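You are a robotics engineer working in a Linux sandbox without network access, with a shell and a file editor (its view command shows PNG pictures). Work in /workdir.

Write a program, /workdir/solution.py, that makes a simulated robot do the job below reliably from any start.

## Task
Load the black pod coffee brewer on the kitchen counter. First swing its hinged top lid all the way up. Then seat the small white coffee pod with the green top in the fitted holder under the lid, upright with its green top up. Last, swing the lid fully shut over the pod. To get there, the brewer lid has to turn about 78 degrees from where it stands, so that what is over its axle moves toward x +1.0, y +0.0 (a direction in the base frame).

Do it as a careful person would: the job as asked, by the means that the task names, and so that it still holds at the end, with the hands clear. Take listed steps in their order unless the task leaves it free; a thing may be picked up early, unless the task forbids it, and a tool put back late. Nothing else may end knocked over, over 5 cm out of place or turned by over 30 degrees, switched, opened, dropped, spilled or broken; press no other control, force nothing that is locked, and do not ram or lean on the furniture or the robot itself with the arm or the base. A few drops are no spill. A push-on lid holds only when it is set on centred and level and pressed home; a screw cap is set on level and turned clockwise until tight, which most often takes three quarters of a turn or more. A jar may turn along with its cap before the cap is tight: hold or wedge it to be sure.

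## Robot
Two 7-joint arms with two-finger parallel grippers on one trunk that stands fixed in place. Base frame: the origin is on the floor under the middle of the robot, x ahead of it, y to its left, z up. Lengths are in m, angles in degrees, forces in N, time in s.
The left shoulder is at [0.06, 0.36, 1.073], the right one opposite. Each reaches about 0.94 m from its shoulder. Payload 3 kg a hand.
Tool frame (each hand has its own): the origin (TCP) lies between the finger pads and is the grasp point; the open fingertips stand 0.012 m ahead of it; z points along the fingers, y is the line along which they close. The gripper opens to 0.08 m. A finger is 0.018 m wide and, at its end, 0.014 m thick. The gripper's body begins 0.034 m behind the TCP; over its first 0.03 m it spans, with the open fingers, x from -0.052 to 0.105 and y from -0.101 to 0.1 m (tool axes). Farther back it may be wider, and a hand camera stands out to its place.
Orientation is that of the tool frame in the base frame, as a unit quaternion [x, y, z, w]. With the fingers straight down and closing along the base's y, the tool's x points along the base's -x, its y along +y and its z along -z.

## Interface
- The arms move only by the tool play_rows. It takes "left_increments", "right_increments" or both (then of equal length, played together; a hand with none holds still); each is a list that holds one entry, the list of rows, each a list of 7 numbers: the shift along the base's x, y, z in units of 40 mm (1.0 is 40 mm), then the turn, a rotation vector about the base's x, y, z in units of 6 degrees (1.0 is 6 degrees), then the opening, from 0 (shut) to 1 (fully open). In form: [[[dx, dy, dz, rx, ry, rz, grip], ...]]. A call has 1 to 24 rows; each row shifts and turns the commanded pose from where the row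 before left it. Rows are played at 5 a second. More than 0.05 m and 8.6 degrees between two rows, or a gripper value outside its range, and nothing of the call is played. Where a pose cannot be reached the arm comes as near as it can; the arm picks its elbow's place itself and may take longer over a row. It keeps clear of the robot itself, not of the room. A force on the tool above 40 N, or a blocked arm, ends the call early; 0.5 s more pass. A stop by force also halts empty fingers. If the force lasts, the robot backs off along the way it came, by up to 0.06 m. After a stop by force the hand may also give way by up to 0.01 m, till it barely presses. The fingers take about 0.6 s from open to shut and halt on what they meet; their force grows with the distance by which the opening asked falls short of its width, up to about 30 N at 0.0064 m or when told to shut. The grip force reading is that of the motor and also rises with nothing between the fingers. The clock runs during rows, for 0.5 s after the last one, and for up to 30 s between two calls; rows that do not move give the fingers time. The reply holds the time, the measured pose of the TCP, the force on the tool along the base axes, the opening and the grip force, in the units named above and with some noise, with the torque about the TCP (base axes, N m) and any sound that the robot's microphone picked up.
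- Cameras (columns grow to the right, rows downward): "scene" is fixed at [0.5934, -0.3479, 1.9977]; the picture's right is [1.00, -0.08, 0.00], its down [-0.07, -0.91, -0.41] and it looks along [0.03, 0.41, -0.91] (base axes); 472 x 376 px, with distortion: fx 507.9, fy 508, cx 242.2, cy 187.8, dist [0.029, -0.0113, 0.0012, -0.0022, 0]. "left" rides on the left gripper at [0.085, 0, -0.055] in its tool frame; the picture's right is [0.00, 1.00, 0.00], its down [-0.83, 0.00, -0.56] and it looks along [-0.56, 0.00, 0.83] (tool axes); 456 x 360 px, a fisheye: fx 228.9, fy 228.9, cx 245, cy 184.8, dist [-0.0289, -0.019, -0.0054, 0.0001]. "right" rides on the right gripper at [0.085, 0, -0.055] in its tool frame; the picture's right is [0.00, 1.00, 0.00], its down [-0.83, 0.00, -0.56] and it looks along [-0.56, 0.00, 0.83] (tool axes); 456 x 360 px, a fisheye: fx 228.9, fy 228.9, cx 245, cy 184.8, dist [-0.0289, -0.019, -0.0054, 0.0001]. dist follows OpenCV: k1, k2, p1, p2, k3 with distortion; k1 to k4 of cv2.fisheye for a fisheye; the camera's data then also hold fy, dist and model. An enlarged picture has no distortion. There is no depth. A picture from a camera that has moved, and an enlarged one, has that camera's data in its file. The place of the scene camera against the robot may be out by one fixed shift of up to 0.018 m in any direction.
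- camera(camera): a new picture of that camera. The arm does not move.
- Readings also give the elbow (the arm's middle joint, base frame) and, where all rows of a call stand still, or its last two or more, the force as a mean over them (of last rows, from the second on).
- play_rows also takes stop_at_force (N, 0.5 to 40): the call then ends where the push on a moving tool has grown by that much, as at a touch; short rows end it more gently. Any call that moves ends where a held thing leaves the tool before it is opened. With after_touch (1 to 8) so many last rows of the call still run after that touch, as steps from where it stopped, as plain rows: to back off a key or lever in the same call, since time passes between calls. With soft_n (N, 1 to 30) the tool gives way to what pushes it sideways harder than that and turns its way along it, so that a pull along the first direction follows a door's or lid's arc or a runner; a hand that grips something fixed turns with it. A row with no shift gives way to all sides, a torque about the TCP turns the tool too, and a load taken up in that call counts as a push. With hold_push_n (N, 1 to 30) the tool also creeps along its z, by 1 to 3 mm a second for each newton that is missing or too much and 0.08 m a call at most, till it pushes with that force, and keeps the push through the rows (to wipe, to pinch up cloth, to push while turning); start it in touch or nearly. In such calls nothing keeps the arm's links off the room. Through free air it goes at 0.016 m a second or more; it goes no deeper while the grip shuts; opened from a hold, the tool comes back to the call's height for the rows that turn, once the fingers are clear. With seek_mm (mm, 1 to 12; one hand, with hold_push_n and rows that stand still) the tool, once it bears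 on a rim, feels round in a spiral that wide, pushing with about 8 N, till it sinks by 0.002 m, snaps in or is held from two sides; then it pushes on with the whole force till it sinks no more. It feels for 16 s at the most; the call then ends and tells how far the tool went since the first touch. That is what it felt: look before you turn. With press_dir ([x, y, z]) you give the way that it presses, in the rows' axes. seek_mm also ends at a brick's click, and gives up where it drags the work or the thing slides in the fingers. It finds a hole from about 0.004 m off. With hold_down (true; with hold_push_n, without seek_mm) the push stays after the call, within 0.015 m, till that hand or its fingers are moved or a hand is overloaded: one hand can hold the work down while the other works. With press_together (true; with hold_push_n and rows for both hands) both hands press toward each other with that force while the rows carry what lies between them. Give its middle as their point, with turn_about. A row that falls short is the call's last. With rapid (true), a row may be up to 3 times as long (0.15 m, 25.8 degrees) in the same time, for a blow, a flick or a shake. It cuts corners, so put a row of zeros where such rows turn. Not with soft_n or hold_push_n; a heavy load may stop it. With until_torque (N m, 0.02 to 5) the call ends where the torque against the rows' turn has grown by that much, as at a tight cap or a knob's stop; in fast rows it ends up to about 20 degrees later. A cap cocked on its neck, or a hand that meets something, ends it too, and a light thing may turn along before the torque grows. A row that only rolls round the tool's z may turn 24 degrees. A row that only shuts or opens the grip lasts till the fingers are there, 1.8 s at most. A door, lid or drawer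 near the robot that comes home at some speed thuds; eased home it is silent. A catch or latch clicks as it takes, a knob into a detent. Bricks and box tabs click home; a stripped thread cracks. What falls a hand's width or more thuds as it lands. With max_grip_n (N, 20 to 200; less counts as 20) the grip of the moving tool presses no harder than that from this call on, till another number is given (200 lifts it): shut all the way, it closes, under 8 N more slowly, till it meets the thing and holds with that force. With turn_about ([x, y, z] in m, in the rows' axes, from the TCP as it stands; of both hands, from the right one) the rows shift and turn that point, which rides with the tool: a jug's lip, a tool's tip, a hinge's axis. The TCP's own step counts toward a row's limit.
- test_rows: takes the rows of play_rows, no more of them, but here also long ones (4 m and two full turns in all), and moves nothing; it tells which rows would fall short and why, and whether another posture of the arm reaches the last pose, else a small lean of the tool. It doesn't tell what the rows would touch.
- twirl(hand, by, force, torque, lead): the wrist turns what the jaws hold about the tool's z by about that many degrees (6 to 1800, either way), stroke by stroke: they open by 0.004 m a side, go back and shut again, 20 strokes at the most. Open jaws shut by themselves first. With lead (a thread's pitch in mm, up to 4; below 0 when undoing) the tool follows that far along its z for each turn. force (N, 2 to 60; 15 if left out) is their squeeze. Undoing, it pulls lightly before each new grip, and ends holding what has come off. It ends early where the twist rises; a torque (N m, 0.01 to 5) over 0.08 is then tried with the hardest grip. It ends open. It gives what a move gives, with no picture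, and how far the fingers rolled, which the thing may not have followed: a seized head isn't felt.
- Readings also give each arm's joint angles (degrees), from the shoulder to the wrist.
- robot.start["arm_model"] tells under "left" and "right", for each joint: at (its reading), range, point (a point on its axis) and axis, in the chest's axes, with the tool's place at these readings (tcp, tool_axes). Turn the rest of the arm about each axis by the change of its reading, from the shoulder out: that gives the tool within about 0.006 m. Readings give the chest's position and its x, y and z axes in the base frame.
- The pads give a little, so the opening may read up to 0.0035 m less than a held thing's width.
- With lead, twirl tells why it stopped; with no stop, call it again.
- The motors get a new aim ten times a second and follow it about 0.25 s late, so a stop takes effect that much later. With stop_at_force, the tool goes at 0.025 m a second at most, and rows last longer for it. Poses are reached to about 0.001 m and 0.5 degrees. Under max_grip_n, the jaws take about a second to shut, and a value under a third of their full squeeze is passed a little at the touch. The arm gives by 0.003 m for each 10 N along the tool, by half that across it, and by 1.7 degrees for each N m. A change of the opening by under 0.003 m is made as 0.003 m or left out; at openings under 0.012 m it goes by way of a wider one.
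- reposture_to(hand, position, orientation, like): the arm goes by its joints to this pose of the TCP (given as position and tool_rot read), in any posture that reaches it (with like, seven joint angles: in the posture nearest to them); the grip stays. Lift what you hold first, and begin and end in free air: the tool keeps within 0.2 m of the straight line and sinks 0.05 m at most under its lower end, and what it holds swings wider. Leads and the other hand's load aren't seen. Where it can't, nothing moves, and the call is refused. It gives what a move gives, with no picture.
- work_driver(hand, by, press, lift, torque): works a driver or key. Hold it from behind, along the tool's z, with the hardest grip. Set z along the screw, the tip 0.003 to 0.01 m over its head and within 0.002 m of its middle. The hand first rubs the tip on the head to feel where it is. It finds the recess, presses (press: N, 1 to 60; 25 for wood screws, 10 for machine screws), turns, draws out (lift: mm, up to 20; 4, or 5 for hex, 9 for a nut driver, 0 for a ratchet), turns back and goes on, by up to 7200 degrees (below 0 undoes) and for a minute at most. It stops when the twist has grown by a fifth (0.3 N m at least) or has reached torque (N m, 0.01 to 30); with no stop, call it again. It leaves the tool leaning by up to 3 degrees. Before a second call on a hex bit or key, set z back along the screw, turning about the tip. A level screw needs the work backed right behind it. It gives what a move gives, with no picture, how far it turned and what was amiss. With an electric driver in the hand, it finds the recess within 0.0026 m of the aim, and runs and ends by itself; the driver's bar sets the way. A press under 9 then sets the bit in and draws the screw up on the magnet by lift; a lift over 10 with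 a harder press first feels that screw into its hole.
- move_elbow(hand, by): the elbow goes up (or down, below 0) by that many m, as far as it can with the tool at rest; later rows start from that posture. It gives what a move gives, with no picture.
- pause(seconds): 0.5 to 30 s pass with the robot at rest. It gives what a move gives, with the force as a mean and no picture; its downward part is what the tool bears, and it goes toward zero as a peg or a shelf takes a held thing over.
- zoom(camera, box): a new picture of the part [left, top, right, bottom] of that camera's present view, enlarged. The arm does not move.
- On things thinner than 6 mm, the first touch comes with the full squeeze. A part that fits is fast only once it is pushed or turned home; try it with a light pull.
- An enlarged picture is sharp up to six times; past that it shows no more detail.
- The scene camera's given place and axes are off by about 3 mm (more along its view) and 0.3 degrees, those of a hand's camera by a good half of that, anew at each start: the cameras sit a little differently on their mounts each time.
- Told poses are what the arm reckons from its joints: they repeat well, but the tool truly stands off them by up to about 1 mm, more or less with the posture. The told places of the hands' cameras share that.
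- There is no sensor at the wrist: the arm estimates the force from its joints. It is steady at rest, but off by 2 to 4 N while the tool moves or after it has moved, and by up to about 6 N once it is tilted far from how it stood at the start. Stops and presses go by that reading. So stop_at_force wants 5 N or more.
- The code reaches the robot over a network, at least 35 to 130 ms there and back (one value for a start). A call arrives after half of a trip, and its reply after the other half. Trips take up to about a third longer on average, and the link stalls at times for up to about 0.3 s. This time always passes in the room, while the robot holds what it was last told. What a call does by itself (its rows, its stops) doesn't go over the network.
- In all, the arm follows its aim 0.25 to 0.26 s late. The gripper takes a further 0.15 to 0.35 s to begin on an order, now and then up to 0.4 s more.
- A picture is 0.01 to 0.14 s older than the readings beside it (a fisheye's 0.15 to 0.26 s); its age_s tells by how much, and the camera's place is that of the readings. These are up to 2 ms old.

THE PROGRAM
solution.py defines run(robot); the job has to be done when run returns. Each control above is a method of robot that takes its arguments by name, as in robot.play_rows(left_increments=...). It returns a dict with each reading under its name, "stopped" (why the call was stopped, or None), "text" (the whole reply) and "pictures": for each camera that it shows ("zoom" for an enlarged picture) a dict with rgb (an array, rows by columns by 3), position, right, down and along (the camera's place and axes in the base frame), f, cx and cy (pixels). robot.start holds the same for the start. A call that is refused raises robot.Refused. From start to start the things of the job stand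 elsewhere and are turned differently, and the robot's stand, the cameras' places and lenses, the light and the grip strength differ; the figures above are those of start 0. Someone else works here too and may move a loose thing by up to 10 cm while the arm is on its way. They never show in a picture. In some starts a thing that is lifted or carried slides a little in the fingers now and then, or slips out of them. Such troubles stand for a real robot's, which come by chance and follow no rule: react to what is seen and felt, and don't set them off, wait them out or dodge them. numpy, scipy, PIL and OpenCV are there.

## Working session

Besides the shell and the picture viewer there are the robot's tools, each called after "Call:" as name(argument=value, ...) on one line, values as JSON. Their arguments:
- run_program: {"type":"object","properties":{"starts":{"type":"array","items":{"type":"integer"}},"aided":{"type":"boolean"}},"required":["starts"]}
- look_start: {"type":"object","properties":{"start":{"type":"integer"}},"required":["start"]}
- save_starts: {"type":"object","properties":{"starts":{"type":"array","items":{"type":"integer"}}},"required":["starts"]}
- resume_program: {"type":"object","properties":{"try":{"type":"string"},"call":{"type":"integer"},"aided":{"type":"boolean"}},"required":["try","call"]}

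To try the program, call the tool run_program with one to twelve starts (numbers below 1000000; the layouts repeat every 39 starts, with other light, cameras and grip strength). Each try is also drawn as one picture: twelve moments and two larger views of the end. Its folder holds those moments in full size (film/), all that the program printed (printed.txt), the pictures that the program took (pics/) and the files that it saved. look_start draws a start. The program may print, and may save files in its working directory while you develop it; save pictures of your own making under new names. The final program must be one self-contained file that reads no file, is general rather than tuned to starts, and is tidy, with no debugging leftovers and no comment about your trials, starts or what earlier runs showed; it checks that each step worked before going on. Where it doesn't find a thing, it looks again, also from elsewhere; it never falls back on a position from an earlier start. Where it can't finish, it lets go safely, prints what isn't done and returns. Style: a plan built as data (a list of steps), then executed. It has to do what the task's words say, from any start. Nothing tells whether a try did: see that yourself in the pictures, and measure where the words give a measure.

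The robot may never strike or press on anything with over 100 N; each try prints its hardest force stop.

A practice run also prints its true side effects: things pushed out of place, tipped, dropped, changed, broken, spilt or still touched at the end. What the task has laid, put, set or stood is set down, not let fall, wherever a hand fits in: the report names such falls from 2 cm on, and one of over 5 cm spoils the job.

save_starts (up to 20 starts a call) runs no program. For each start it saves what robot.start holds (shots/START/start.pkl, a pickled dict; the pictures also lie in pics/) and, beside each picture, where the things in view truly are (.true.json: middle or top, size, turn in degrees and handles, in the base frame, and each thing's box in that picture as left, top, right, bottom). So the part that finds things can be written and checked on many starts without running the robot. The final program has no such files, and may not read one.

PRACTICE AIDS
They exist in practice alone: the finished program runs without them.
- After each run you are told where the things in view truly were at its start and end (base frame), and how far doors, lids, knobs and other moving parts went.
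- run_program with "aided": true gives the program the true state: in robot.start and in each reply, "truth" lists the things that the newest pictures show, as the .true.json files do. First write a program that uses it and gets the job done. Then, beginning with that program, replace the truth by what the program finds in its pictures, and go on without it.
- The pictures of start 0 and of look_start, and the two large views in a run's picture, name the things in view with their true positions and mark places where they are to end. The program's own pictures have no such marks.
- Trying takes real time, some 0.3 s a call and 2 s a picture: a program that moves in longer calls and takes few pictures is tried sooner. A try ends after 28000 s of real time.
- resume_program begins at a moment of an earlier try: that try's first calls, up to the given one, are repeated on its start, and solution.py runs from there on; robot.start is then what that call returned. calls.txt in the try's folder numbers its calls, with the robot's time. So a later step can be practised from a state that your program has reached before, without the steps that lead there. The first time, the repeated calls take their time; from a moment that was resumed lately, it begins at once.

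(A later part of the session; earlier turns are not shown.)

View /workdir/pics/m_scene2.png

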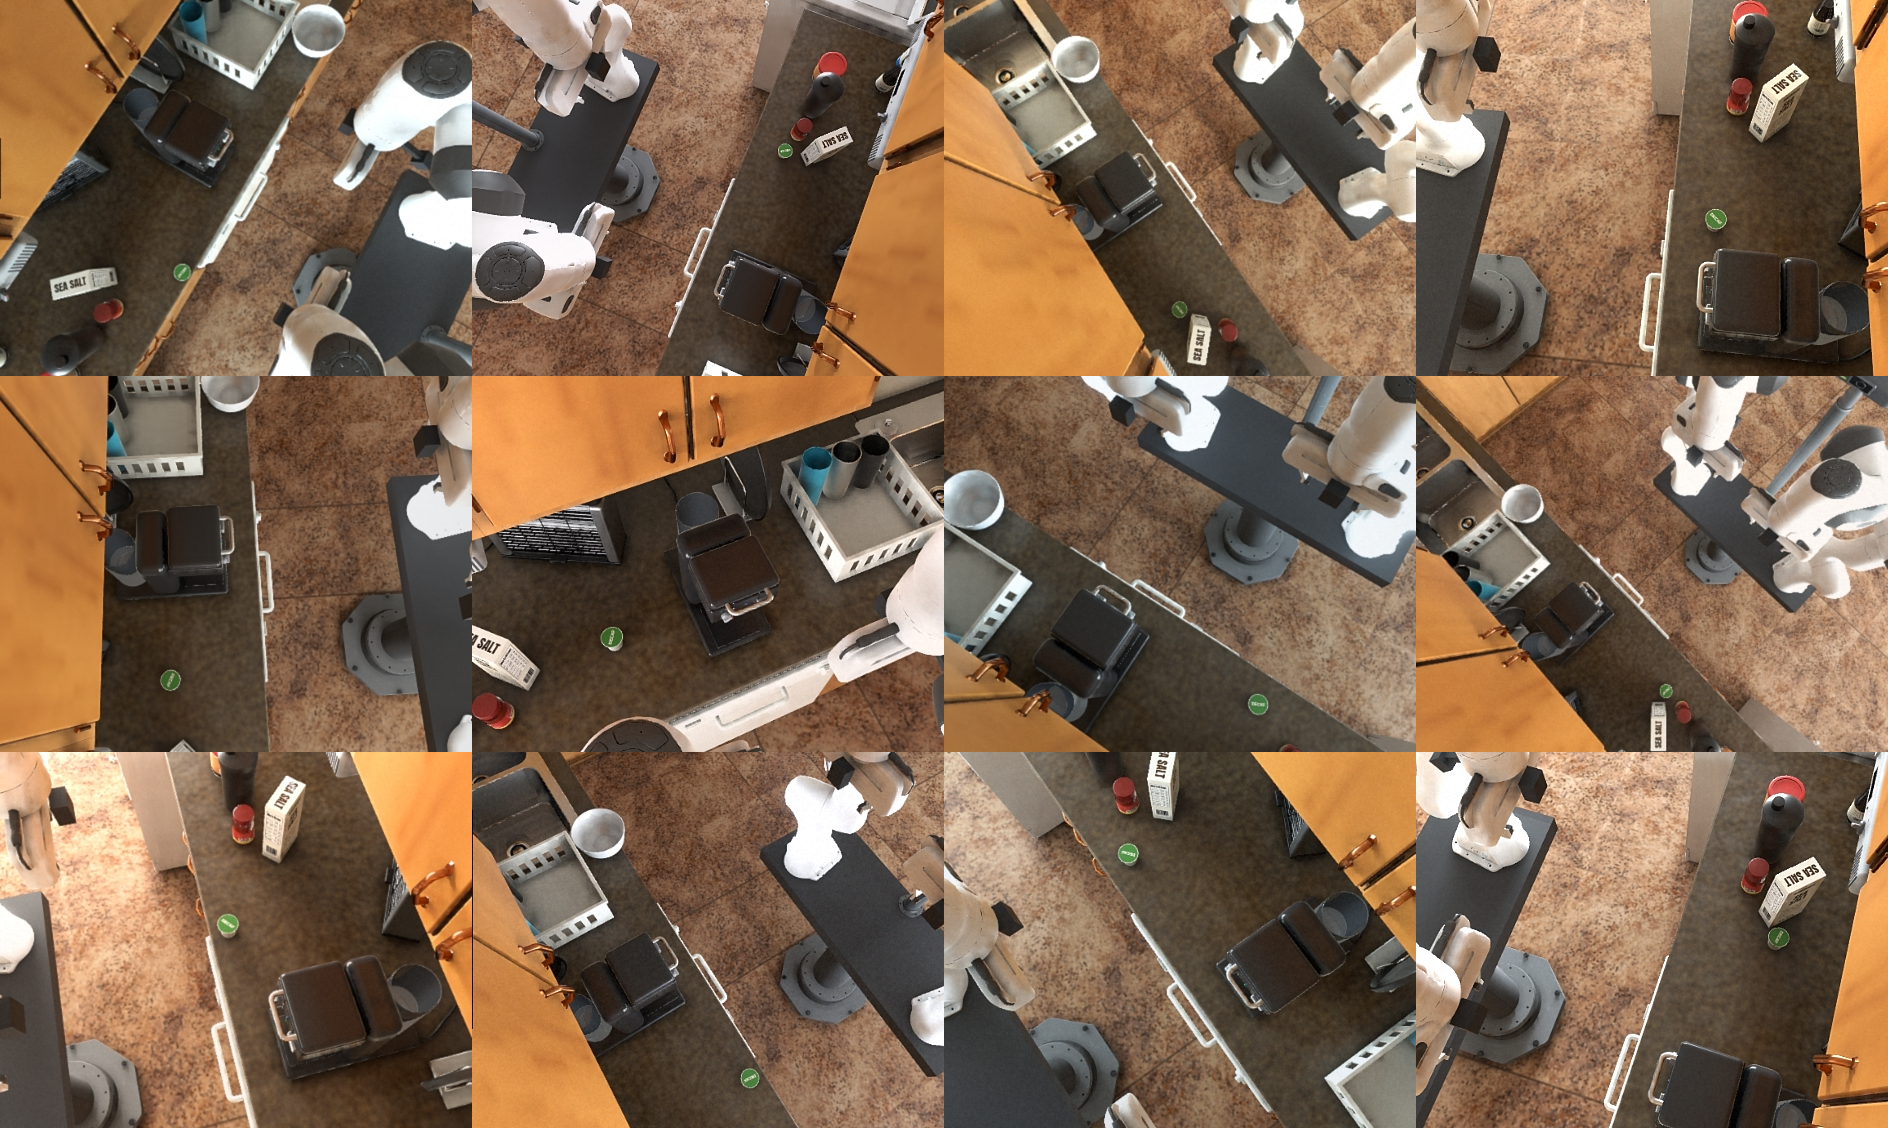

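View /workdir/pics/m_hand.png

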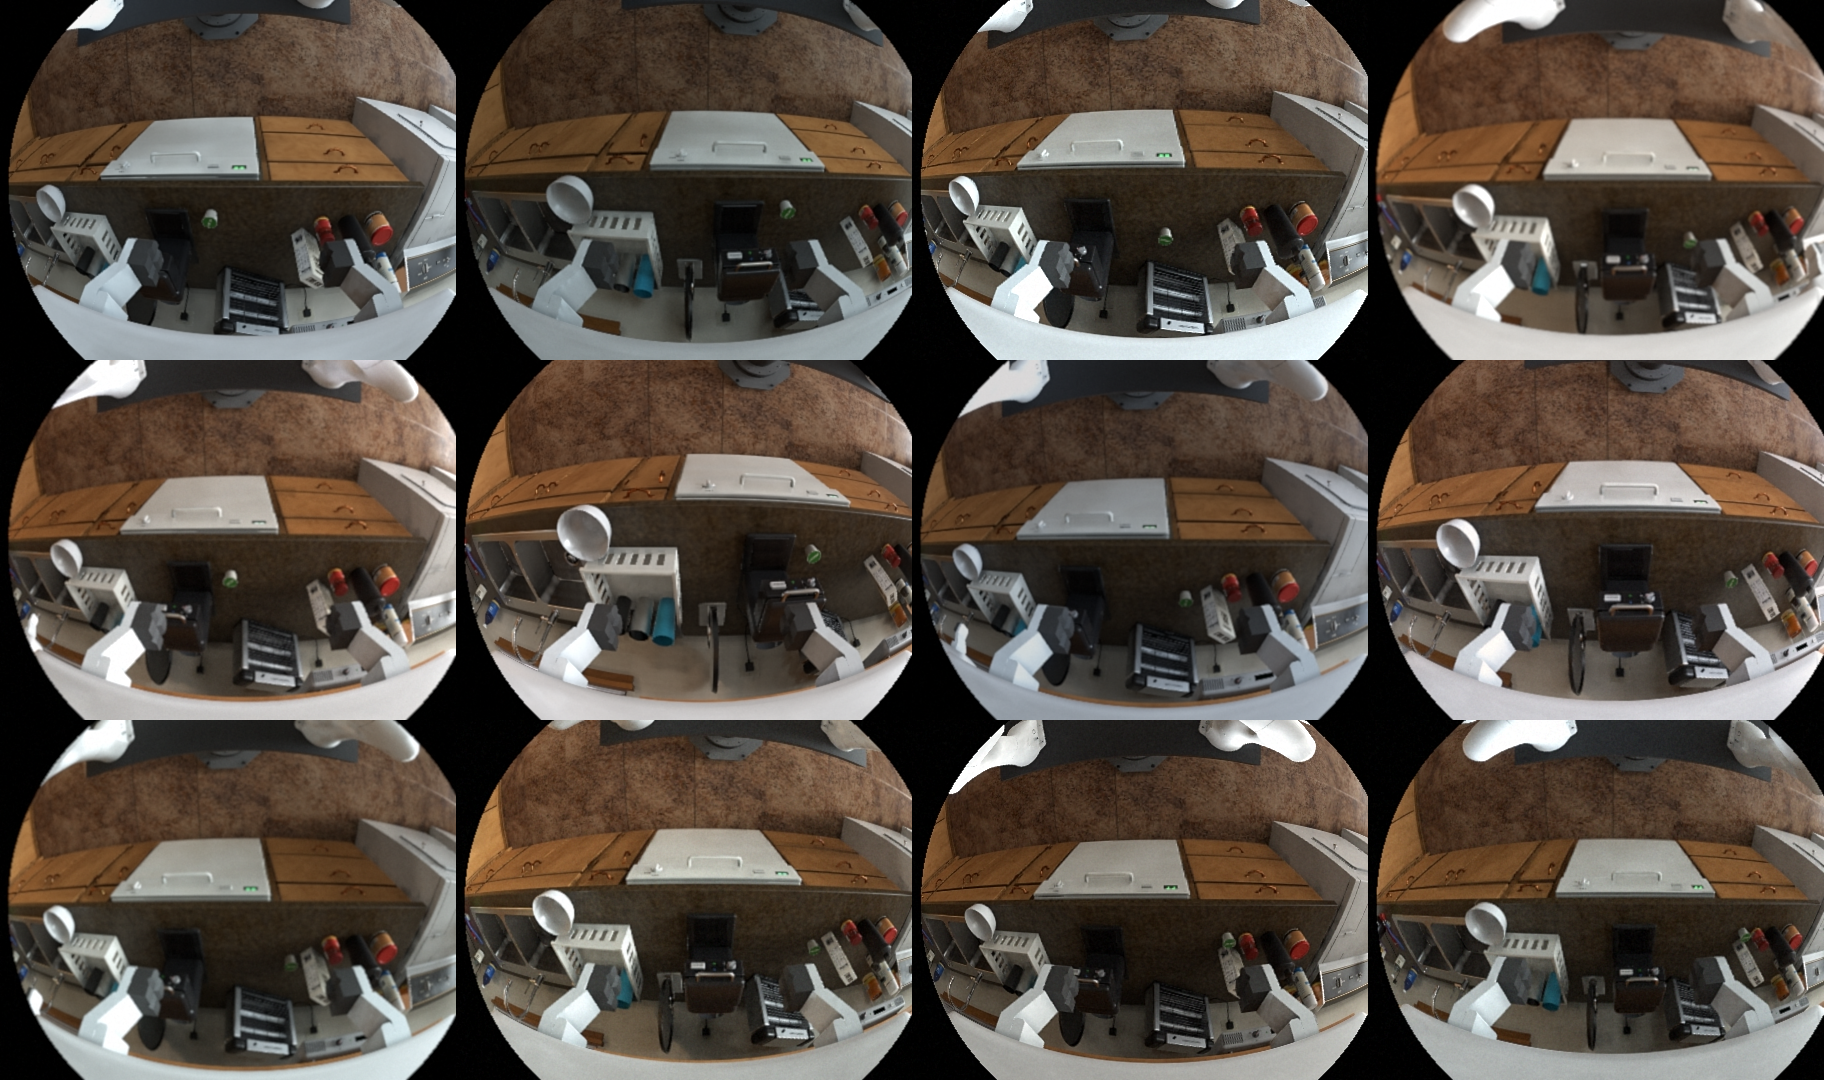

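```bash
cd /workdir; mkdir -p dev; cat > dev/base.py <<'E'
import numpy as np, pickle, math
from scipy.spatial.transform import Rotation as Rot
DOWN=Rot.from_quat([0,1,0,0])
def ori(tilt,yaw=0,roll=0):
    return Rot.from_euler('z',yaw,degrees=True)*Rot.from_euler('y',-tilt,degrees=True)*DOWN*Rot.from_euler('z',roll,degrees=True)
class Bot:
    def __init__(s,robot):
        s.r=robot; s.last=robot.start; s.n=0
        s.grip={h:min(1,robot.start[h+'_opening']/0.08) for h in('left','right')}
        s.cmd={h:s.pose(h) for h in('left','right')}
    def pose(s,h): return np.array(s.last[h+'_position']),Rot.from_quat(s.last[h+'_tool_rot'])
    def rows(s,h,way,step=0.04,turn=7,grip=None):
        p,R=s.pose(h); rows=[]
        if grip is not None: s.grip[h]=grip
        for q,Q in way:
            d=np.array(q)-p; w=np.degrees((Q*R.inv()).as_rotvec())
            n=max(1,math.ceil(np.linalg.norm(d)/step),math.ceil(np.linalg.norm(w)/turn))
            rows+=[[*map(float,d/n/0.04),*map(float,w/n/6),float(s.grip[h])]]*n
            p,R=np.array(q),Q
        return rows
    def show(s,h,tag=''):
        l=s.last; print(tag,h,'t',l['clock'],l[h+'_position'],'F',l[h+'_wrist_force'],'M',l[h+'_moment'],'op',l[h+'_opening'],l[h+'_grip_force'],'q',l[h+'_joint angles'],'stop',l['stopped'],list(l.get('pictures',{})))
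    def move(s,h,way,step=0.04,turn=7,grip=None,**kw):
        rows=s.rows(h,way,step,turn,grip)
        for i in range(0,len(rows),24):
            s.last=s.r.play_rows(**{h+'_increments':[rows[i:i+24]]},**kw)
            if s.last['stopped']: break
        s.show(h)
        print('   err',np.round((s.pose(h)[0]-way[-1][0])*1000,1),np.round(np.degrees((s.pose(h)[1]*way[-1][1].inv()).as_rotvec()),1))
        return s.last
    def save(s,name,pic):
        pickle.dump(pic,open(name+'.pkl','wb'))
    def cam(s,c,name):
        r=s.r.camera(camera=c); s.save(name,r['pictures'][c]); return r['pictures'][c]
    def zoom(s,c,box,name):
        r=s.r.zoom(camera=c,box=[int(b) for b in box]); s.save(name,r['pictures']['zoom']); return r['pictures']['zoom']
def truth(reply,key):
    T=reply['truth']
    if isinstance(T,dict): T=T.get('things',T)
    for t in T:
        if key in t['name']: return t
E
cat > dev/e1.py <<'E'
def run(robot):
    b=Bot(robot)
    print(robot.start['truth'])
    lid=truth(robot.start,'lid'); pod=truth(robot.start,'pod')
    H=np.array(lid['handles'][0]); P=np.array(pod['centre'])
    b.zoom('scene',[255,205,405,345],'z_scene_brewer')
    b.zoom('scene',[256,162,316,222],'z_scene_pod')
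    r=b.move('right',[(H+[-0.13,0,0.10],ori(45))])
    print(r['text']); print(r.keys())
    b.cam('right','r1'); b.zoom('right',[145,100,345,260],'r1z')
    b.move('right',[(H+[-0.10,0,0.0],ori(80))])
    b.cam('right','r2'); b.zoom('right',[145,100,345,260],'r2z')
    b.move('left',[(np.array([0.55,0.15,1.2]),ori(30)),(P+[-0.07,0,0.06],ori(50))])
    b.cam('left','l1'); b.zoom('left',[185,130,305,230],'l1z')
    b.move('left',[(np.array([0.55,0.15,1.2]),ori(30)),(H+[0.0,0.22,0.0],ori(70,-50))])
    b.cam('left','l2'); b.zoom('left',[145,100,345,260],'l2z')
    b.cam('scene','s1')
E
cat dev/base.py dev/e1.py > solution.py
```

```text
(no output)
```

Call:
run_program(starts=[0], aided=true)

```text
start 0: the program ran to its end; ended at 13 s after 15 calls; force stops 0; side effects: none; picture: runs/004_start0/film.png
truly, at the start (base frame, m): brewer lid middle [0.735, -0.12, 1.173], turned to -0.0 degrees (shut 0.0, open 80.0); decaf coffee pod middle [0.725, 0.121, 0.932], turned -38.0 degrees; cup size dial middle [0.672, -0.078, 1.132], turned to 60.0 degrees (shut 0.0, open 120.0); brew button middle [0.676, -0.16, 1.132], slid to -0.0 (shut 0.0, open 0.003)
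truly, at the end (base frame, m): brewer lid middle [0.735, -0.12, 1.173], turned to -0.0 degrees (shut 0.0, open 80.0); decaf coffee pod middle [0.725, 0.121, 0.932], turned -38.0 degrees; cup size dial middle [0.672, -0.078, 1.132], turned to 60.0 degrees (shut 0.0, open 120.0); brew button middle [0.676, -0.16, 1.132], slid to -0.0 (shut 0.0, open 0.003); pod coffee brewer middle [0.825, -0.12, 1.04], turned -90.0 degrees; sea salt box middle [0.82, 0.37, 1.01], turned -135.0 degrees; bug lamp switch middle [1.018, 0.147, 1.182], turned to -0.0 degrees (shut 0.0, open 40.0); dishwasher start button middle [0.576, 0.045, 0.812], slid to -0.0 (shut 0.0, open 0.003); brewer water tank middle [0.925, -0.12, 1.028], turned 180.0 degrees; chili flakes jar middle [0.735, 0.415, 0.962], turned -135.0 degrees; dishwasher dial middle [0.572, -0.305, 0.795], turned to 0.0 degrees (shut 0.0, open 120.0); shaker lid middle [0.75, 0.525, 1.099], turned 180.0 degrees
truly, parts that move: brewer lid turns from 0 (shut) to 80 (open) degrees: -0 at the start, -0 to -0 on the way, -0 at the end; cup size dial turns from 0 (shut) to 120 (open) degrees: 60 at the start, 60 to 60 on the way, 60 at the end; brew button slides from 0 (shut) to 3 (open) mm: -0 at the start, -0 to -0 on the way, -0 at the end; dishwasher start button slides from 0 (shut) to 3 (open) mm: -0 at the start, -0 to -0 on the way, -0 at the end; dishwasher dial turns from 0 (shut) to 120 (open) degrees: 0 at the start, 0 to 0 on the way, 0 at the end; bug lamp tray slides from 0 (shut) to 60 (open) mm: 0 at the start, 0 to 0 on the way, 0 at the end; radio tuning knob turns from 0 (shut) to 240 (open) degrees: 40 at the start, 40 to 40 on the way, 40 at the end; bug lamp switch turns from 0 (shut) to 40 (open) degrees: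 -0 at the start, -0 to -0 on the way, -0 at the end
name': 'decaf coffee pod', 'centre': [0.725, 0.121, 0.932], 'size': [0.03, 0.03, 0.044], 'yaw': -38.0, 'tilt': 0, 'foot_top_z': [0.91, 0.954]}, {'name': 'cup size dial', 'centre': [0.672, -0.078, 1.132], 'handles': [[0.669, -0.078, 1.132]], 'moves': 'turns', 'axis': [1.0, 0.0, 0.0], 'pivot': [0.679, -0.078, 1.132], 'now': 60.0, 'shut_open': [0.0, 120.0]}, {'name': 'brew button', 'centre': [0.676, -0.16, 1.132], 'handles': [[0.672, -0.16, 1.132]], 'moves': 'slides', 'axis': [1.0, 0.0, 0.0], 'now': -0.0, 'shut_open': [0.0, 0.003]}]
 right t 2.3 [0.5255, -0.1195, 1.273] F [0.0, 0.0, 1.6] M [0.22, -0.05, -0.03] op 0.08 0.0 q [5.7, -28.5, 21.7, 131.3, -16.7, 36.2, 38.8] stop None []
   err [-0.5  0.5 -0. ] [0.  0.1 0. ]
clock: 2.3
left_position: [0.3939, 0.1138, 1.4184]
left_tool_rot: [0.002, 1.0, 0.0, 0.0]
left_wrist_force: [-0.5, -0.1, 0.1]
left_moment: [0.03, -0.12, -0.07]
left_opening: 0.08
left_grip_force: 0.0
left_joint angles: [23.7, -13.9, 9.7, 80.7, 2.5, 113.0, 33.9]
left_elbow: [0.0569, 0.3461, 1.399]
right_position: [0.5255, -0.1195, 1.273]
right_tool_rot: [0.0, 0.924, 0.0, 0.382]
right_wrist_force: [0.0, 0.0, 1.6]
right_moment: [0.22, -0.05, -0.03]
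right_opening: 0.08
right_grip_force: 0.0
right_joint angles: [5.7, -28.5, 21.7, 131.3, -16.7, 36.2, 38.8]
right_elbow: [-0.026, -0.3379, 1.387]
right joints allow a turn about the tool's z of: [130.0, -270.0]
chest position: [0.0001, -0.0, 1.0732]
chest axes: [[1.0, 0.0, 0.0], [0.0, 1.0, 0.0], [0.0, 0.0, 1.0]]
dict_keys(['stopped', 'text', 'clock', 'left_position', 'left_tool_rot', 'left_wrist_force', 'left_moment', 'left_opening', 'left_grip_force', 'left_joint angles', 'left_elbow', 'right_position', 'right_tool_rot', 'right_wrist_force', 'right_moment', 'right_opening', 'right_grip_force', 'right_joint angles', 'right_elbow', "right joints allow a turn about the tool's z of", 'chest position', 'chest axes', 'truth', 'pictures'])
 right t 4.5 [0.5564, -0.1207, 1.1722] F [-0.5, 0.1, 2.4] M [0.2, 0.02, 0.28] op 0.08 0.0 q [-57.4, -64.5, 69.1, 149.2, -29.4, -27.5, 83.6] stop None []
   err [ 0.4 -0.7 -0.8] [ 0.1 -0.2 -0.2]
 left t 8.1 [0.6558, 0.1213, 0.9912] F [-0.5, -0.1, 1.8] M [-0.23, 0.44, 0.02] op 0.08 0.0 q [5.4, 13.8, 14.5, 121.2, -102.0, 17.6, 112.8] stop None []
   err [ 0.8  0.3 -0.8] [-0.  -0.1  0.1]
 left t 12.5 [0.6557, 0.1005, 1.1731] F [-0.9, -1.3, -0.7] M [-0.14, 0.09, 0.2] op 0.08 0.2 q [118.1, -41.5, -79.5, 126.3, 48.0, -9.7, -88.1] stop None []
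   err [-0.3  0.5  0.1] [ 0.1  0.4 -0. ]
```

```bash
cd /workdir; ls runs/004_start0 runs/004_start0/pics; cat runs/004_start0/calls.txt | cut -c1-200; cat > dev/mont.py <<'E'
import sys,pickle,numpy as np
from PIL import Image
out=sys.argv[1]; n=int(sys.argv[2]); ims=[]
for f in sys.argv[3:]:
    im=Image.fromarray(pickle.load(open(f,'rb'))['rgb']) if f.endswith('pkl') else Image.open(f).convert('RGB')
    ims.append(im)
w=max(i.width for i in ims);h=max(i.height for i in ims)
W=Image.new('RGB',(w*n,h*((len(ims)+n-1)//n)))
for k,i in enumerate(ims): W.paste(i,(w*(k%n),h*(k//n)))
W.save(out); print(W.size,[i.size for i in ims])
E
cd runs/004_start0; python3 ../../dev/mont.py ../../pics/a.png 3 z_scene_brewer.pkl z_scene_pod.pkl r1.pkl r1z.pkl r2.pkl r2z.pkl l1z.pkl l2.pkl l2z.pkl
```

```text
runs/004_start0:
calls.txt
film
film.png
l1.pkl
l1z.pkl
l2.pkl
l2z.pkl
pics
printed.txt
r1.pkl
r1z.pkl
r2.pkl
r2z.pkl
s1.pkl
solution.py
z_scene_brewer.pkl
z_scene_pod.pkl

runs/004_start0/pics:
000_left.json
000_left.png
000_right.json
000_right.png
000_scene.json
000_scene.png
001_zoom.json
001_zoom.png
002_zoom.json
002_zoom.png
004_right.json
004_right.png
005_zoom.json
005_zoom.png
007_right.json
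007_right.png
008_zoom.json
008_zoom.png
011_left.json
011_left.png
012_zoom.json
012_zoom.png
014_left.json
014_left.png
015_zoom.json
015_zoom.png
016_scene.json
016_scene.png
1 0.1 s zoom
2 0.2 s zoom
3 2.3 s play_rows
4 2.5 s camera
5 2.6 s zoom
6 4.5 s play_rows
7 4.6 s camera
8 4.7 s zoom
9 8.1 s play_rows
10 8.2 s camera
11 8.3 s zoom
12 12.5 s play_rows
13 12.6 s camera
14 12.7 s zoom
15 12.8 s camera
(1416, 1368) [(472, 376), (472, 376), (456, 360), (456, 456), (456, 360), (456, 456), (456, 456), (456, 360), (456, 456)]
```

View /workdir/pics/a.png

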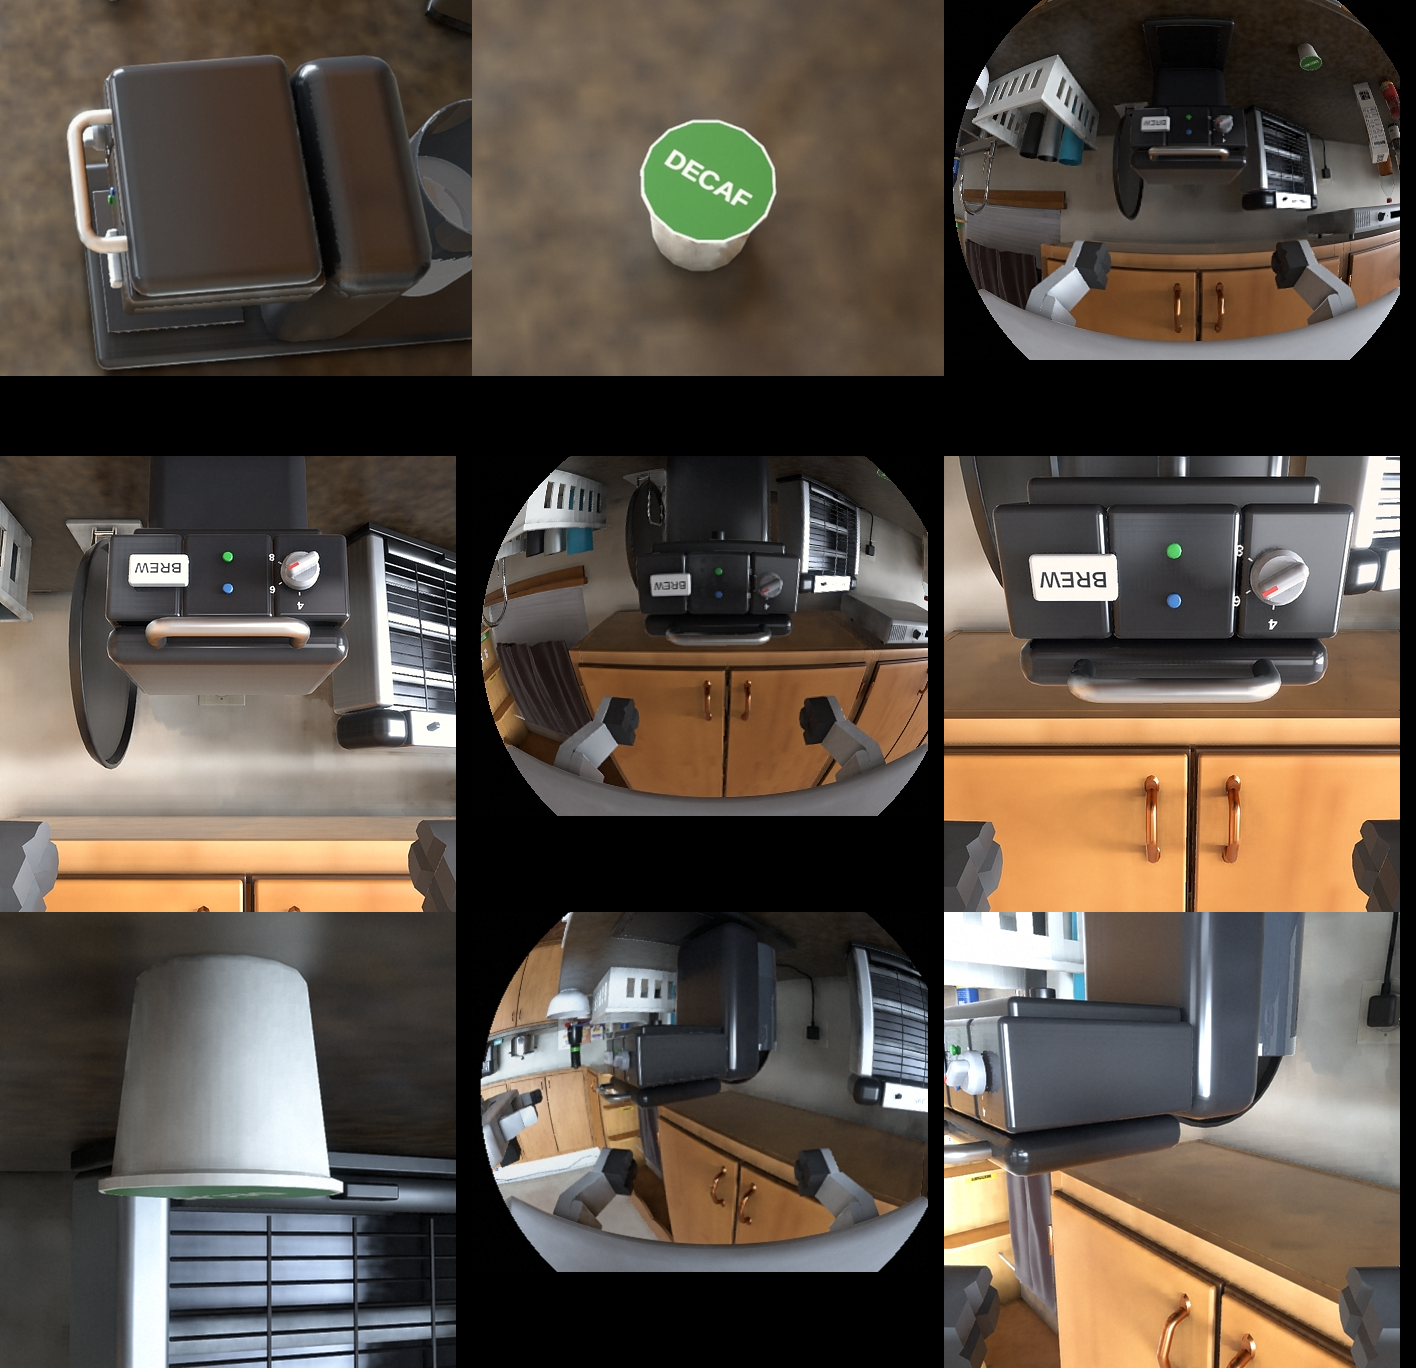

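View /workdir/runs/004_start0/film.png

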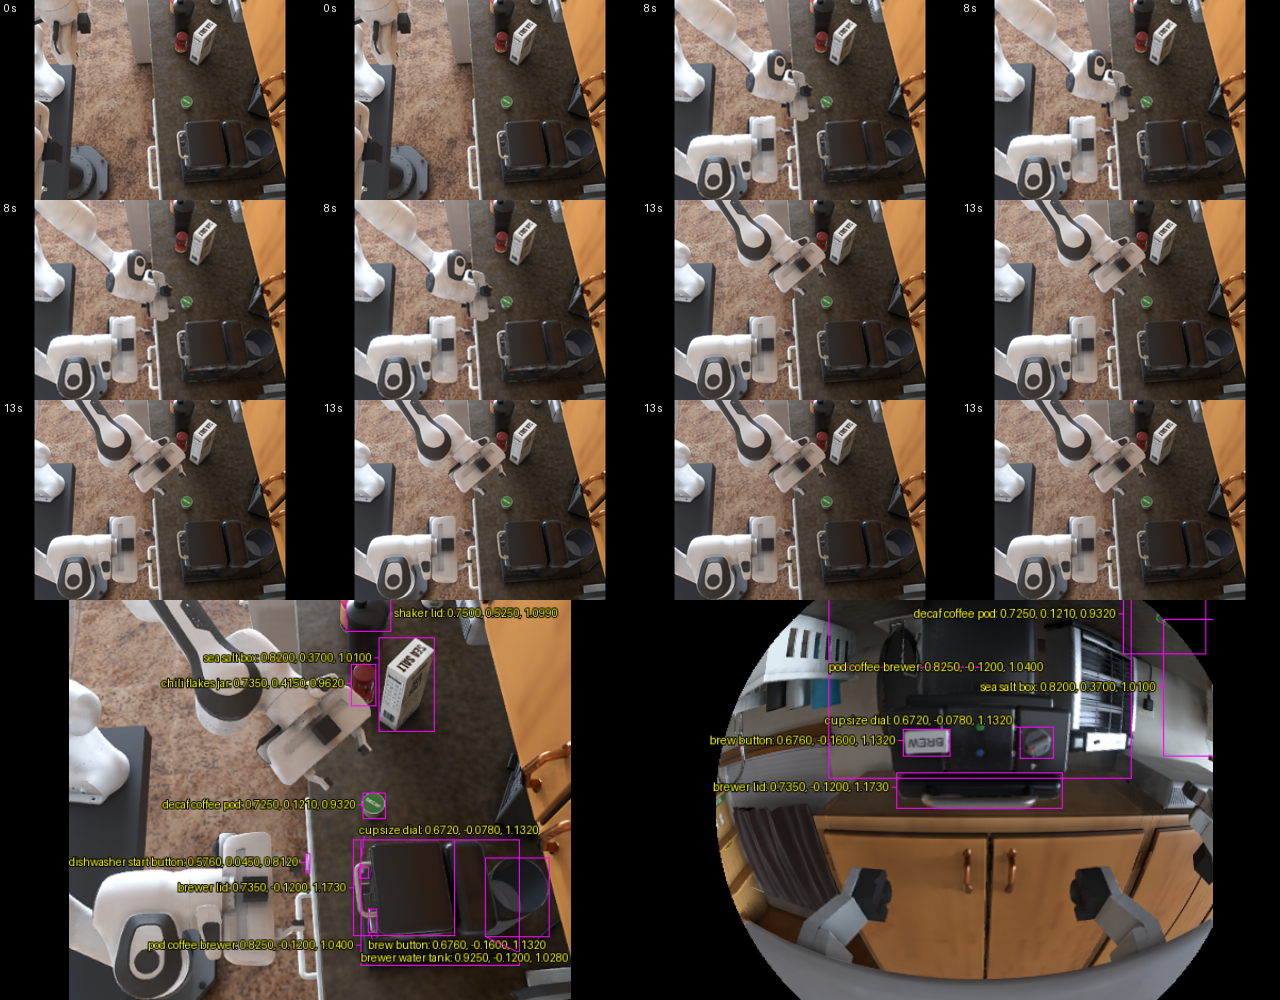

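```bash
cd /workdir; cat > dev/geo.py <<'E'
import numpy as np,pickle,cv2,json
from PIL import Image
def load(f):
    if f.endswith('pkl'): return pickle.load(open(f,'rb'))
    p=json.load(open(f[:-4]+'.json')); p['rgb']=np.array(Image.open(f).convert('RGB'))
    for k in('position','right','down','along'): p[k]=np.array(p[k])
    return p
def axes(p): return np.array([p['right'],p['down'],p['along']],float)
def K(p): return np.array([[p['f'],0,p['cx']],[0,p.get('fy',p['f']),p['cy']],[0,0,1.]])
def ray(p,uv):
    uv=np.array(uv,float).reshape(-1,1,2)
    if p.get('model')=='fisheye': n=cv2.fisheye.undistortPoints(uv,K(p),np.array(p['dist'],float))
    else: n=cv2.undistortPoints(uv,K(p),np.array(p.get('dist',[0]*5),float))
    d=np.c_[n.reshape(-1,2),np.ones(len(n))]@axes(p)
    return d/np.linalg.norm(d,axis=1)[:,None]
def proj(p,X):
    c=(np.array(X,float).reshape(-1,3)-p['position'])@axes(p).T
    if p.get('model')=='fisheye': return cv2.fisheye.projectPoints(c.reshape(-1,1,3),np.zeros(3),np.zeros(3),K(p),np.array(p['dist'],float))[0].reshape(-1,2)
    return cv2.projectPoints(c,np.zeros(3),np.zeros(3),K(p),np.array(p.get('dist',[0]*5),float))[0].reshape(-1,2)
def plane(p,uv,ax,val):
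    d=ray(p,uv); t=(val-p['position'][ax])/d[:,ax]; return p['position']+t[:,None]*d
def tri(obs):
    A=np.zeros((3,3));b=np.zeros(3)
    for p,uv in obs:
        d=ray(p,uv)[0]; M=np.eye(3)-np.outer(d,d); A+=M; b+=M@p['position']
    X=np.linalg.solve(A,b)
    return X.round(4),[np.round(proj(p,X)[0]-uv,1) for p,uv in obs]
E
cd dev; python3 -c "
from geo import *
np.set_printoptions(precision=4,suppress=True)
D='../runs/004_start0/'
s=load(D+'z_scene_brewer.pkl');sp=load(D+'z_scene_pod.pkl');a=load(D+'r1z.pkl');b=load(D+'r2z.pkl');l=load(D+'l1z.pkl');l2=load(D+'l2z.pkl')
for p in (s,sp,a,b,l): print({k:v for k,v in p.items() if k!='rgb'})
print('green',tri([(a,(228,100)),(b,(230,94))]))
print('blue',tri([(a,(228,132)),(b,(230,144))]))
print('pod top',plane(sp,[(168,181),(304,181),(236,119),(236,244)],2,0.954))
print('pod side',plane(l,[(99,279),(343,273),(112,260),(329,256),(133,66),(309,66)],0,0.725))
print('bar',plane(s,[(68,140),(82,140),(104,140),(77,230),(92,230),(115,230),(95,110),(110,252),(290,100),(320,260)],2,1.173))
print('bar a',plane(a,[(228,162),(228,183),(145,175),(311,175)],0,0.656))
print('cab',tri([(load(D+'r1.pkl'),(234,284)),(load(D+'r2.pkl'),(235,226))]))
print('cab bottom',plane(b,[(200,262),(200,290)],0,0.97))
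"
```

```text
{'position': array([ 0.5934, -0.3479,  1.9977]), 'right': array([ 0.997 , -0.0776,  0.    ]), 'down': array([-0.0707, -0.9093, -0.4101]), 'along': array([ 0.0318,  0.4089, -0.912 ]), 'f': 1370.5, 'cx': -0.8, 'cy': -46.3, 'age_s': 0.104}
{'position': array([ 0.5934, -0.3479,  1.9977]), 'right': array([ 0.997 , -0.0776,  0.    ]), 'down': array([-0.0707, -0.9093, -0.4101]), 'along': array([ 0.0318,  0.4089, -0.912 ]), 'f': 3183.5, 'cx': -38.5, 'cy': 161.8, 'age_s': 0.09}
{'position': array([ 0.4269, -0.1196,  1.2517]), 'right': array([-0.    ,  1.    , -0.0011]), 'down': array([0.1872, 0.001 , 0.9823]), 'along': array([ 0.9823, -0.0001, -0.1872]), 'f': 456.4, 'cx': 227.8, 'cy': 239.9, 'age_s': 0.186}
{'position': array([ 0.4876, -0.1202,  1.0985]), 'right': array([0.0034, 1.    , 0.0009]), 'down': array([-0.4107,  0.0006,  0.9118]), 'along': array([ 0.9118, -0.0035,  0.4107]), 'f': 456.4, 'cx': 227.8, 'cy': 239.9, 'age_s': 0.192}
{'position': array([0.5598, 0.1202, 0.9611]), 'right': array([-0.0019,  1.    , -0.0003]), 'down': array([0.0998, 0.0005, 0.995 ]), 'along': array([ 0.995 ,  0.0019, -0.0998]), 'f': 829.8, 'cx': 227.8, 'cy': 246.8, 'age_s': 0.161}
green (array([ 0.6762, -0.1198,  1.1201]), [array([-0.3,  0. ]), array([ 0.5, -0. ])])
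blue (array([ 0.6767, -0.1198,  1.14  ]), [array([-0.3,  0. ]), array([ 0.5, -0. ])])
pod top [[0.703  0.1068 0.954 ]
 [0.7516 0.103  0.954 ]
 [0.7301 0.1293 0.954 ]
 [0.7246 0.0805 0.954 ]]
pod side [[0.725  0.0949 0.951 ]
 [0.725  0.1435 0.9498]
 [0.725  0.0974 0.9472]
 [0.725  0.1407 0.9464]
 [0.725  0.1011 0.9074]
 [0.725  0.1371 0.9073]]
bar [[ 0.655  -0.1081  1.173 ]
 [ 0.6636 -0.1088  1.173 ]
 [ 0.6773 -0.1098  1.173 ]
 [ 0.6549 -0.1645  1.173 ]
 [ 0.6639 -0.1652  1.173 ]
 [ 0.6778 -0.1663  1.173 ]
 [ 0.6738 -0.09    1.173 ]
 [ 0.6733 -0.1793  1.173 ]
 [ 0.7969 -0.093   1.173 ]
 [ 0.7983 -0.1938  1.173 ]]
bar a [[ 0.656  -0.1196  1.1662]
 [ 0.656  -0.1195  1.1777]
 [ 0.656  -0.1631  1.1734]
 [ 0.656  -0.076   1.1733]]
cab (array([ 0.8741, -0.1414,  1.3648]), [array([-0.3, -0. ]), array([0.3, 0. ])])
cab bottom [[ 0.97   -0.155   1.3445]
 [ 0.97   -0.156   1.3828]]
```

```bash
cd /workdir; cat > dev/kin.py <<'E'
import numpy as np,pickle
from scipy.spatial.transform import Rotation as Rot
from scipy.optimize import least_squares
from base import ori
S=pickle.load(open('/workdir/shots/0/start.pkl','rb'))
class Arm:
    def __init__(s,h):
        m=S['arm_model'][h]; s.at=np.array(m['at']); s.rng=np.array(m['range']); s.pt=np.array(m['point'])+[0,0,1.073]; s.ax=np.array(m['axis']); s.ax/=np.linalg.norm(s.ax,axis=1)[:,None]
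        s.tcp=np.array(m['tcp'])+[0,0,1.073]; s.R=Rot.from_matrix(np.array(m['tool_axes']).T).as_matrix()
    def fk(s,q,full=False):
        Rs=Rot.from_rotvec(s.ax*np.radians(q-s.at)[:,None]).as_matrix()
        R=np.eye(3);t=np.zeros(3);P=[];A=[]
        for i in range(7):
            P.append(R@s.pt[i]+t);A.append(R@s.ax[i])
            t=t+R@(s.pt[i]-Rs[i]@s.pt[i]); R=R@Rs[i]
        if full: return R@s.tcp+t,R@s.R,np.array(P),np.array(A)
        return R@s.tcp+t,R@s.R
    def ik(s,p,R,q0=None,margin=3,n=150):
        q=np.array(s.at if q0 is None else q0,float); R=R.as_matrix()
        for k in range(n):
            x,Q,P,A=s.fk(q,True)
            e=np.r_[p-x,0.2*Rot.from_matrix(R@Q.T).as_rotvec()]
            if np.linalg.norm(e)<2e-4: break
            J=np.r_[np.cross(A,x-P).T,0.2*A.T]
            for _ in range(3):
                dq=J.T@np.linalg.solve(J@J.T+1e-4*np.eye(6),e)
                bad=((q<=s.rng[:,0]+margin)&(dq<0))|((q>=s.rng[:,1]-margin)&(dq>0))
                if not bad.any():break
                J[:,bad]=0
            dq=np.degrees(dq); dq*=min(1,10/np.abs(dq).max())
            q=np.clip(q+dq,s.rng[:,0]+margin,s.rng[:,1]-margin)
        return q,np.linalg.norm(e)
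if __name__=='__main__':
    np.set_printoptions(precision=0,suppress=True,linewidth=200)
    L,Rr=Arm('left'),Arm('right')
    print(Rr.fk(np.array([-57.4, -64.5, 69.1, 149.2, -29.4, -27.5, 83.6]))[0]*1000)
    for h,A,sy in(('left',L,.36),('right',Rr,-.36)):
      for px,py in[(.795,-.07),(.795,-.12),(.845,-.07),(.845,-.12),(.845,-.17),(.895,-.07),(.895,-.12),(.895,-.17)]:
        p=np.array([px-.06,py,1.17]); out=[]
        yaw0=np.degrees(np.arctan2(py-sy,p[0]-.06))
        for yaw in(0,yaw0):
            ok=[t for t in range(0,91,5) if A.ik(p,ori(t,yaw))[1]<1e-3]
            out.append((round(yaw),ok[:1]+ok[-1:]))
        p=np.array([px-.024,py,1.309])
        ok=[t for t in range(0,101,5) if A.ik(p,ori(t,0,-90))[1]<1e-3]
        print(h,px,py,'holder tilt',out,'lid top',ok[:1]+ok[-1:])
E
cd dev; python3 kin.py
```

```text
[ 557. -121. 1172.]
left 0.795 -0.07 holder tilt [(0, [20, 90]), (-32, [15, 85])] lid top [45, 100]
left 0.795 -0.12 holder tilt [(0, [30, 90]), (-35, [25, 80])] lid top [60, 85]
left 0.845 -0.07 holder tilt [(0, [30, 90]), (-31, [25, 80])] lid top [65, 90]
left 0.845 -0.12 holder tilt [(0, [40, 90]), (-34, [35, 85])] lid top []
left 0.845 -0.17 holder tilt [(0, [55, 90]), (-36, [45, 90])] lid top []
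left 0.895 -0.07 holder tilt [(0, [45, 90]), (-29, [40, 90])] lid top []
left 0.895 -0.12 holder tilt [(0, [60, 90]), (-32, [50, 90])] lid top []
left 0.895 -0.17 holder tilt [(0, []), (-34, [70, 75])] lid top []
right 0.795 -0.07 holder tilt [(0, [0, 90]), (23, [0, 75])] lid top [25, 100]
right 0.795 -0.12 holder tilt [(0, [0, 80]), (20, [0, 70])] lid top [25, 100]
right 0.845 -0.07 holder tilt [(0, [10, 90]), (22, [10, 75])] lid top [40, 100]
right 0.845 -0.12 holder tilt [(0, [10, 90]), (18, [10, 75])] lid top [35, 100]
right 0.845 -0.17 holder tilt [(0, [5, 90]), (15, [5, 75])] lid top [30, 100]
right 0.895 -0.07 holder tilt [(0, [25, 90]), (21, [25, 80])] lid top [55, 100]
right 0.895 -0.12 holder tilt [(0, [20, 90]), (17, [20, 80])] lid top [45, 100]
right 0.895 -0.17 holder tilt [(0, [15, 90]), (14, [15, 80])] lid top [40, 100]
```

```bash
cd /workdir; cat > dev/e2.py <<'E'
def run(robot):
    b=Bot(robot)
    lid=truth(robot.start,'lid'); pod=truth(robot.start,'pod')
    H=np.array(lid['handles'][0]); P=np.array(pod['centre']); V=np.array(lid['pivot'])
    def bar(a): return V+Rot.from_euler('y',a,degrees=True).apply(H-V)
    def pose(a,back=0.003):
        R=ori(80-22*a/80,0,-90); return bar(a)-R.apply([0,0,back]),R
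    b.move('right',[(H+[-0.13,0,0.10],ori(45,0,-45)),pose(0,0.06)],grip=0.4)
    b.cam('right','r1')
    b.move('right',[pose(0)],step=0.015,stop_at_force=10)
    b.zoom('scene',[225,205,375,345],'s0')
    b.last=robot.play_rows(right_increments=[[[0,0,0,0,0,0,0]]],max_grip_n=20); b.grip['right']=0; b.show('right')
    b.cam('right','r2')
    for a in [3,6,10,20,30,40,50,60,70,75,78,80,82]:
        r=b.move('right',[pose(a)],step=0.008)
        r=b.cam('scene','s_%d'%a) if a in(40,80) else None
        print(a)
    b.cam('right','r3')
    b.last=robot.play_rows(right_increments=[[[0,0,0,0,0,0,0.25]]]); b.grip['right']=0.25
    b.move('right',[pose(80,0.08)],step=0.015)
    b.move('right',[(H+[-0.03,0,0.12],ori(30,0,-180))],grip=1)
    b.cam('right','r4'); b.zoom('right',[165,110,325,270],'r4z')
    b.zoom('scene',[255,205,405,345],'s1')
    b.move('right',[(H+[-0.10,0,0.12],ori(30,0,-90)),(H+[0.02,0,0.09],ori(15,0,0))],grip=1)
    b.cam('right','r5'); b.zoom('right',[165,110,325,270],'r5z')
    b.move('right',[(H+[-0.20,-0.1,0.2],ori(30,0,0))],grip=1)
    b.zoom('scene',[275,215,375,315],'s2')
E
cat dev/base.py dev/e2.py > solution.py
```

```text
(no output)
```

Call:
run_program(starts=[0], aided=true)

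```text
start 0: the program ran to its end; ended at 41 s after 34 calls; force stops 0; side effects: none; picture: runs/005_start0/film.png
truly, at the start (base frame, m): brewer lid middle [0.735, -0.12, 1.173], turned to -0.0 degrees (shut 0.0, open 80.0); decaf coffee pod middle [0.725, 0.121, 0.932], turned -38.0 degrees; cup size dial middle [0.672, -0.078, 1.132], turned to 60.0 degrees (shut 0.0, open 120.0); brew button middle [0.676, -0.16, 1.132], slid to -0.0 (shut 0.0, open 0.003)
truly, at the end (base frame, m): brewer lid middle [0.786, -0.119, 1.231], turned to 79.4 degrees (shut 0.0, open 80.0); decaf coffee pod middle [0.725, 0.121, 0.932], turned -38.0 degrees; pod holder top [0.736, -0.119, 1.11], turned -90.0 degrees; brew button middle [0.676, -0.159, 1.132], slid to -0.0 (shut 0.0, open 0.003); cup size dial middle [0.673, -0.077, 1.132], turned to 60.0 degrees (shut 0.0, open 120.0)
truly, parts that move: brewer lid turns from 0 (shut) to 80 (open) degrees: -0 at the start, -0 to 80 on the way, 79.4 at the end; cup size dial turns from 0 (shut) to 120 (open) degrees: 60 at the start, 60 to 60 on the way, 60 at the end; brew button slides from 0 (shut) to 3 (open) mm: -0 at the start, -0 to -0 on the way, -0 at the end; dishwasher start button slides from 0 (shut) to 3 (open) mm: -0 at the start, -0 to -0 on the way, -0 at the end; dishwasher dial turns from 0 (shut) to 120 (open) degrees: 0 at the start, 0 to 0 on the way, 0 at the end; bug lamp switch turns from 0 (shut) to 40 (open) degrees: -0 at the start, -0 to -0 on the way, -0 at the end
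 0.0097 18.7 q [-13.4, -4.2, 32.4, 115.2, -94.8, 17.5, 13.3] stop None []
   err [0.4 0.1 0.5] [-0.3  0.2 -0.3]
30
 right t 16.3 [0.6867, -0.1202, 1.2628] F [-0.7, 3.0, 0.2] M [0.16, 0.16, 0.2] op 0.0097 18.6 q [-13.3, -2.6, 31.7, 112.3, -83.1, 16.6, 1.0] stop None []
   err [ 0.3 -0.2 -0.4] [ 0.2 -0.2  0.1]
40
 right t 17.8 [0.7037, -0.1201, 1.28] F [-0.6, 1.5, -0.1] M [0.15, 0.06, 0.07] op 0.0097 18.7 q [-12.5, -0.2, 31.7, 108.6, -70.2, 18.8, -12.6] stop None []
   err [ 0.  -0.1 -0.3] [ 0.1 -0.  -0.3]
50
 right t 19.2 [0.7235, -0.1205, 1.2938] F [-1.2, 1.4, -1.0] M [0.21, 0.01, -0.1] op 0.0097 19.1 q [-12.1, 3.2, 32.1, 103.7, -60.7, 21.6, -23.5] stop None []
   err [-0.2 -0.5 -0.4] [-0.1 -0.  -0.1]
60
 right t 20.8 [0.7464, -0.1203, 1.3044] F [0.6, -0.3, -4.4] M [0.35, -0.13, -0.03] op 0.0097 19.0 q [-11.7, 7.7, 33.2, 97.4, -52.9, 25.8, -32.9] stop None []
   err [ 0.6 -0.3 -0. ] [0.1 0.3 0.1]
70
 right t 21.8 [0.7581, -0.1203, 1.3081] F [0.8, -1.6, -7.9] M [0.18, -0.01, 0.01] op 0.0098 19.6 q [-11.0, 10.1, 33.4, 93.9, -52.5, 28.4, -34.4] stop None []
   err [ 0.7 -0.3  0. ] [-0.1 -0.2 -0.4]
75
 right t 22.8 [0.764, -0.1206, 1.3094] F [-0.3, -2.8, -8.5] M [0.36, 0.03, -0.1] op 0.0098 19.5 q [-11.2, 11.4, 34.0, 92.2, -49.9, 29.2, -37.6] stop None []
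   err [-0.5 -0.6 -0.3] [ 0.2 -0.   0.3]
78
 right t 23.6 [0.7682, -0.1192, 1.3106] F [-3.6, -3.3, -8.2] M [0.17, 0.11, -0.1] op 0.0098 19.4 q [-10.7, 12.5, 34.2, 90.4, -49.5, 31.0, -38.4] stop None []
   err [-1.1  0.8 -0.1] [ 0.1  0.3 -0. ]
80
 right t 24.5 [0.7722, -0.1195, 1.3127] F [-6.2, -3.8, -7.9] M [0.24, 0.08, -0.09] op 0.0098 19.6 q [-10.5, 13.5, 34.3, 89.1, -49.0, 31.8, -39.5] stop None []
   err [-1.9  0.5  1.3] [-0.1  0.   0.1]
82
 right t 28.3 [0.7081, -0.1214, 1.3492] F [0.2, -0.3, 1.2] M [0.24, -0.06, 0.21] op 0.0198 0.0 q [-13.4, -0.3, 34.9, 99.9, -39.1, 29.6, -43.4] stop None []
   err [ 4.1 -1.4 -2.3] [-0.6 -0.5  0.2]
 right t 31.8 [0.6254, -0.1204, 1.2934] F [0.4, -0.7, 0.1] M [0.28, -0.17, 0.2] op 0.08 0.1 q [-4.1, -6.6, 28.3, 102.3, -11.1, 56.3, -151.0] stop None []
   err [-0.6 -0.4  0.4] [ 0.1 -0.3 -0.2]
 right t 38.6 [0.6758, -0.1195, 1.2628] F [-0.1, 0.0, 0.5] M [0.03, -0.04, 0.08] op 0.08 0.0 q [-17.6, 14.9, 48.3, 80.4, -18.8, 76.3, 30.9] stop None []
   err [-0.2  0.5 -0.2] [ 0.1 -0.4 -0.1]
 right t 40.8 [0.4568, -0.2209, 1.3729] F [0.0, -0.6, 0.6] M [0.15, 0.03, 0.13] op 0.08 0.0 q [-18.2, -43.0, 24.9, 118.3, 15.0, 71.4, 3.9] stop None []
   err [ 0.8 -0.9 -0.1] [-0.1 -0.   0.1]
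```

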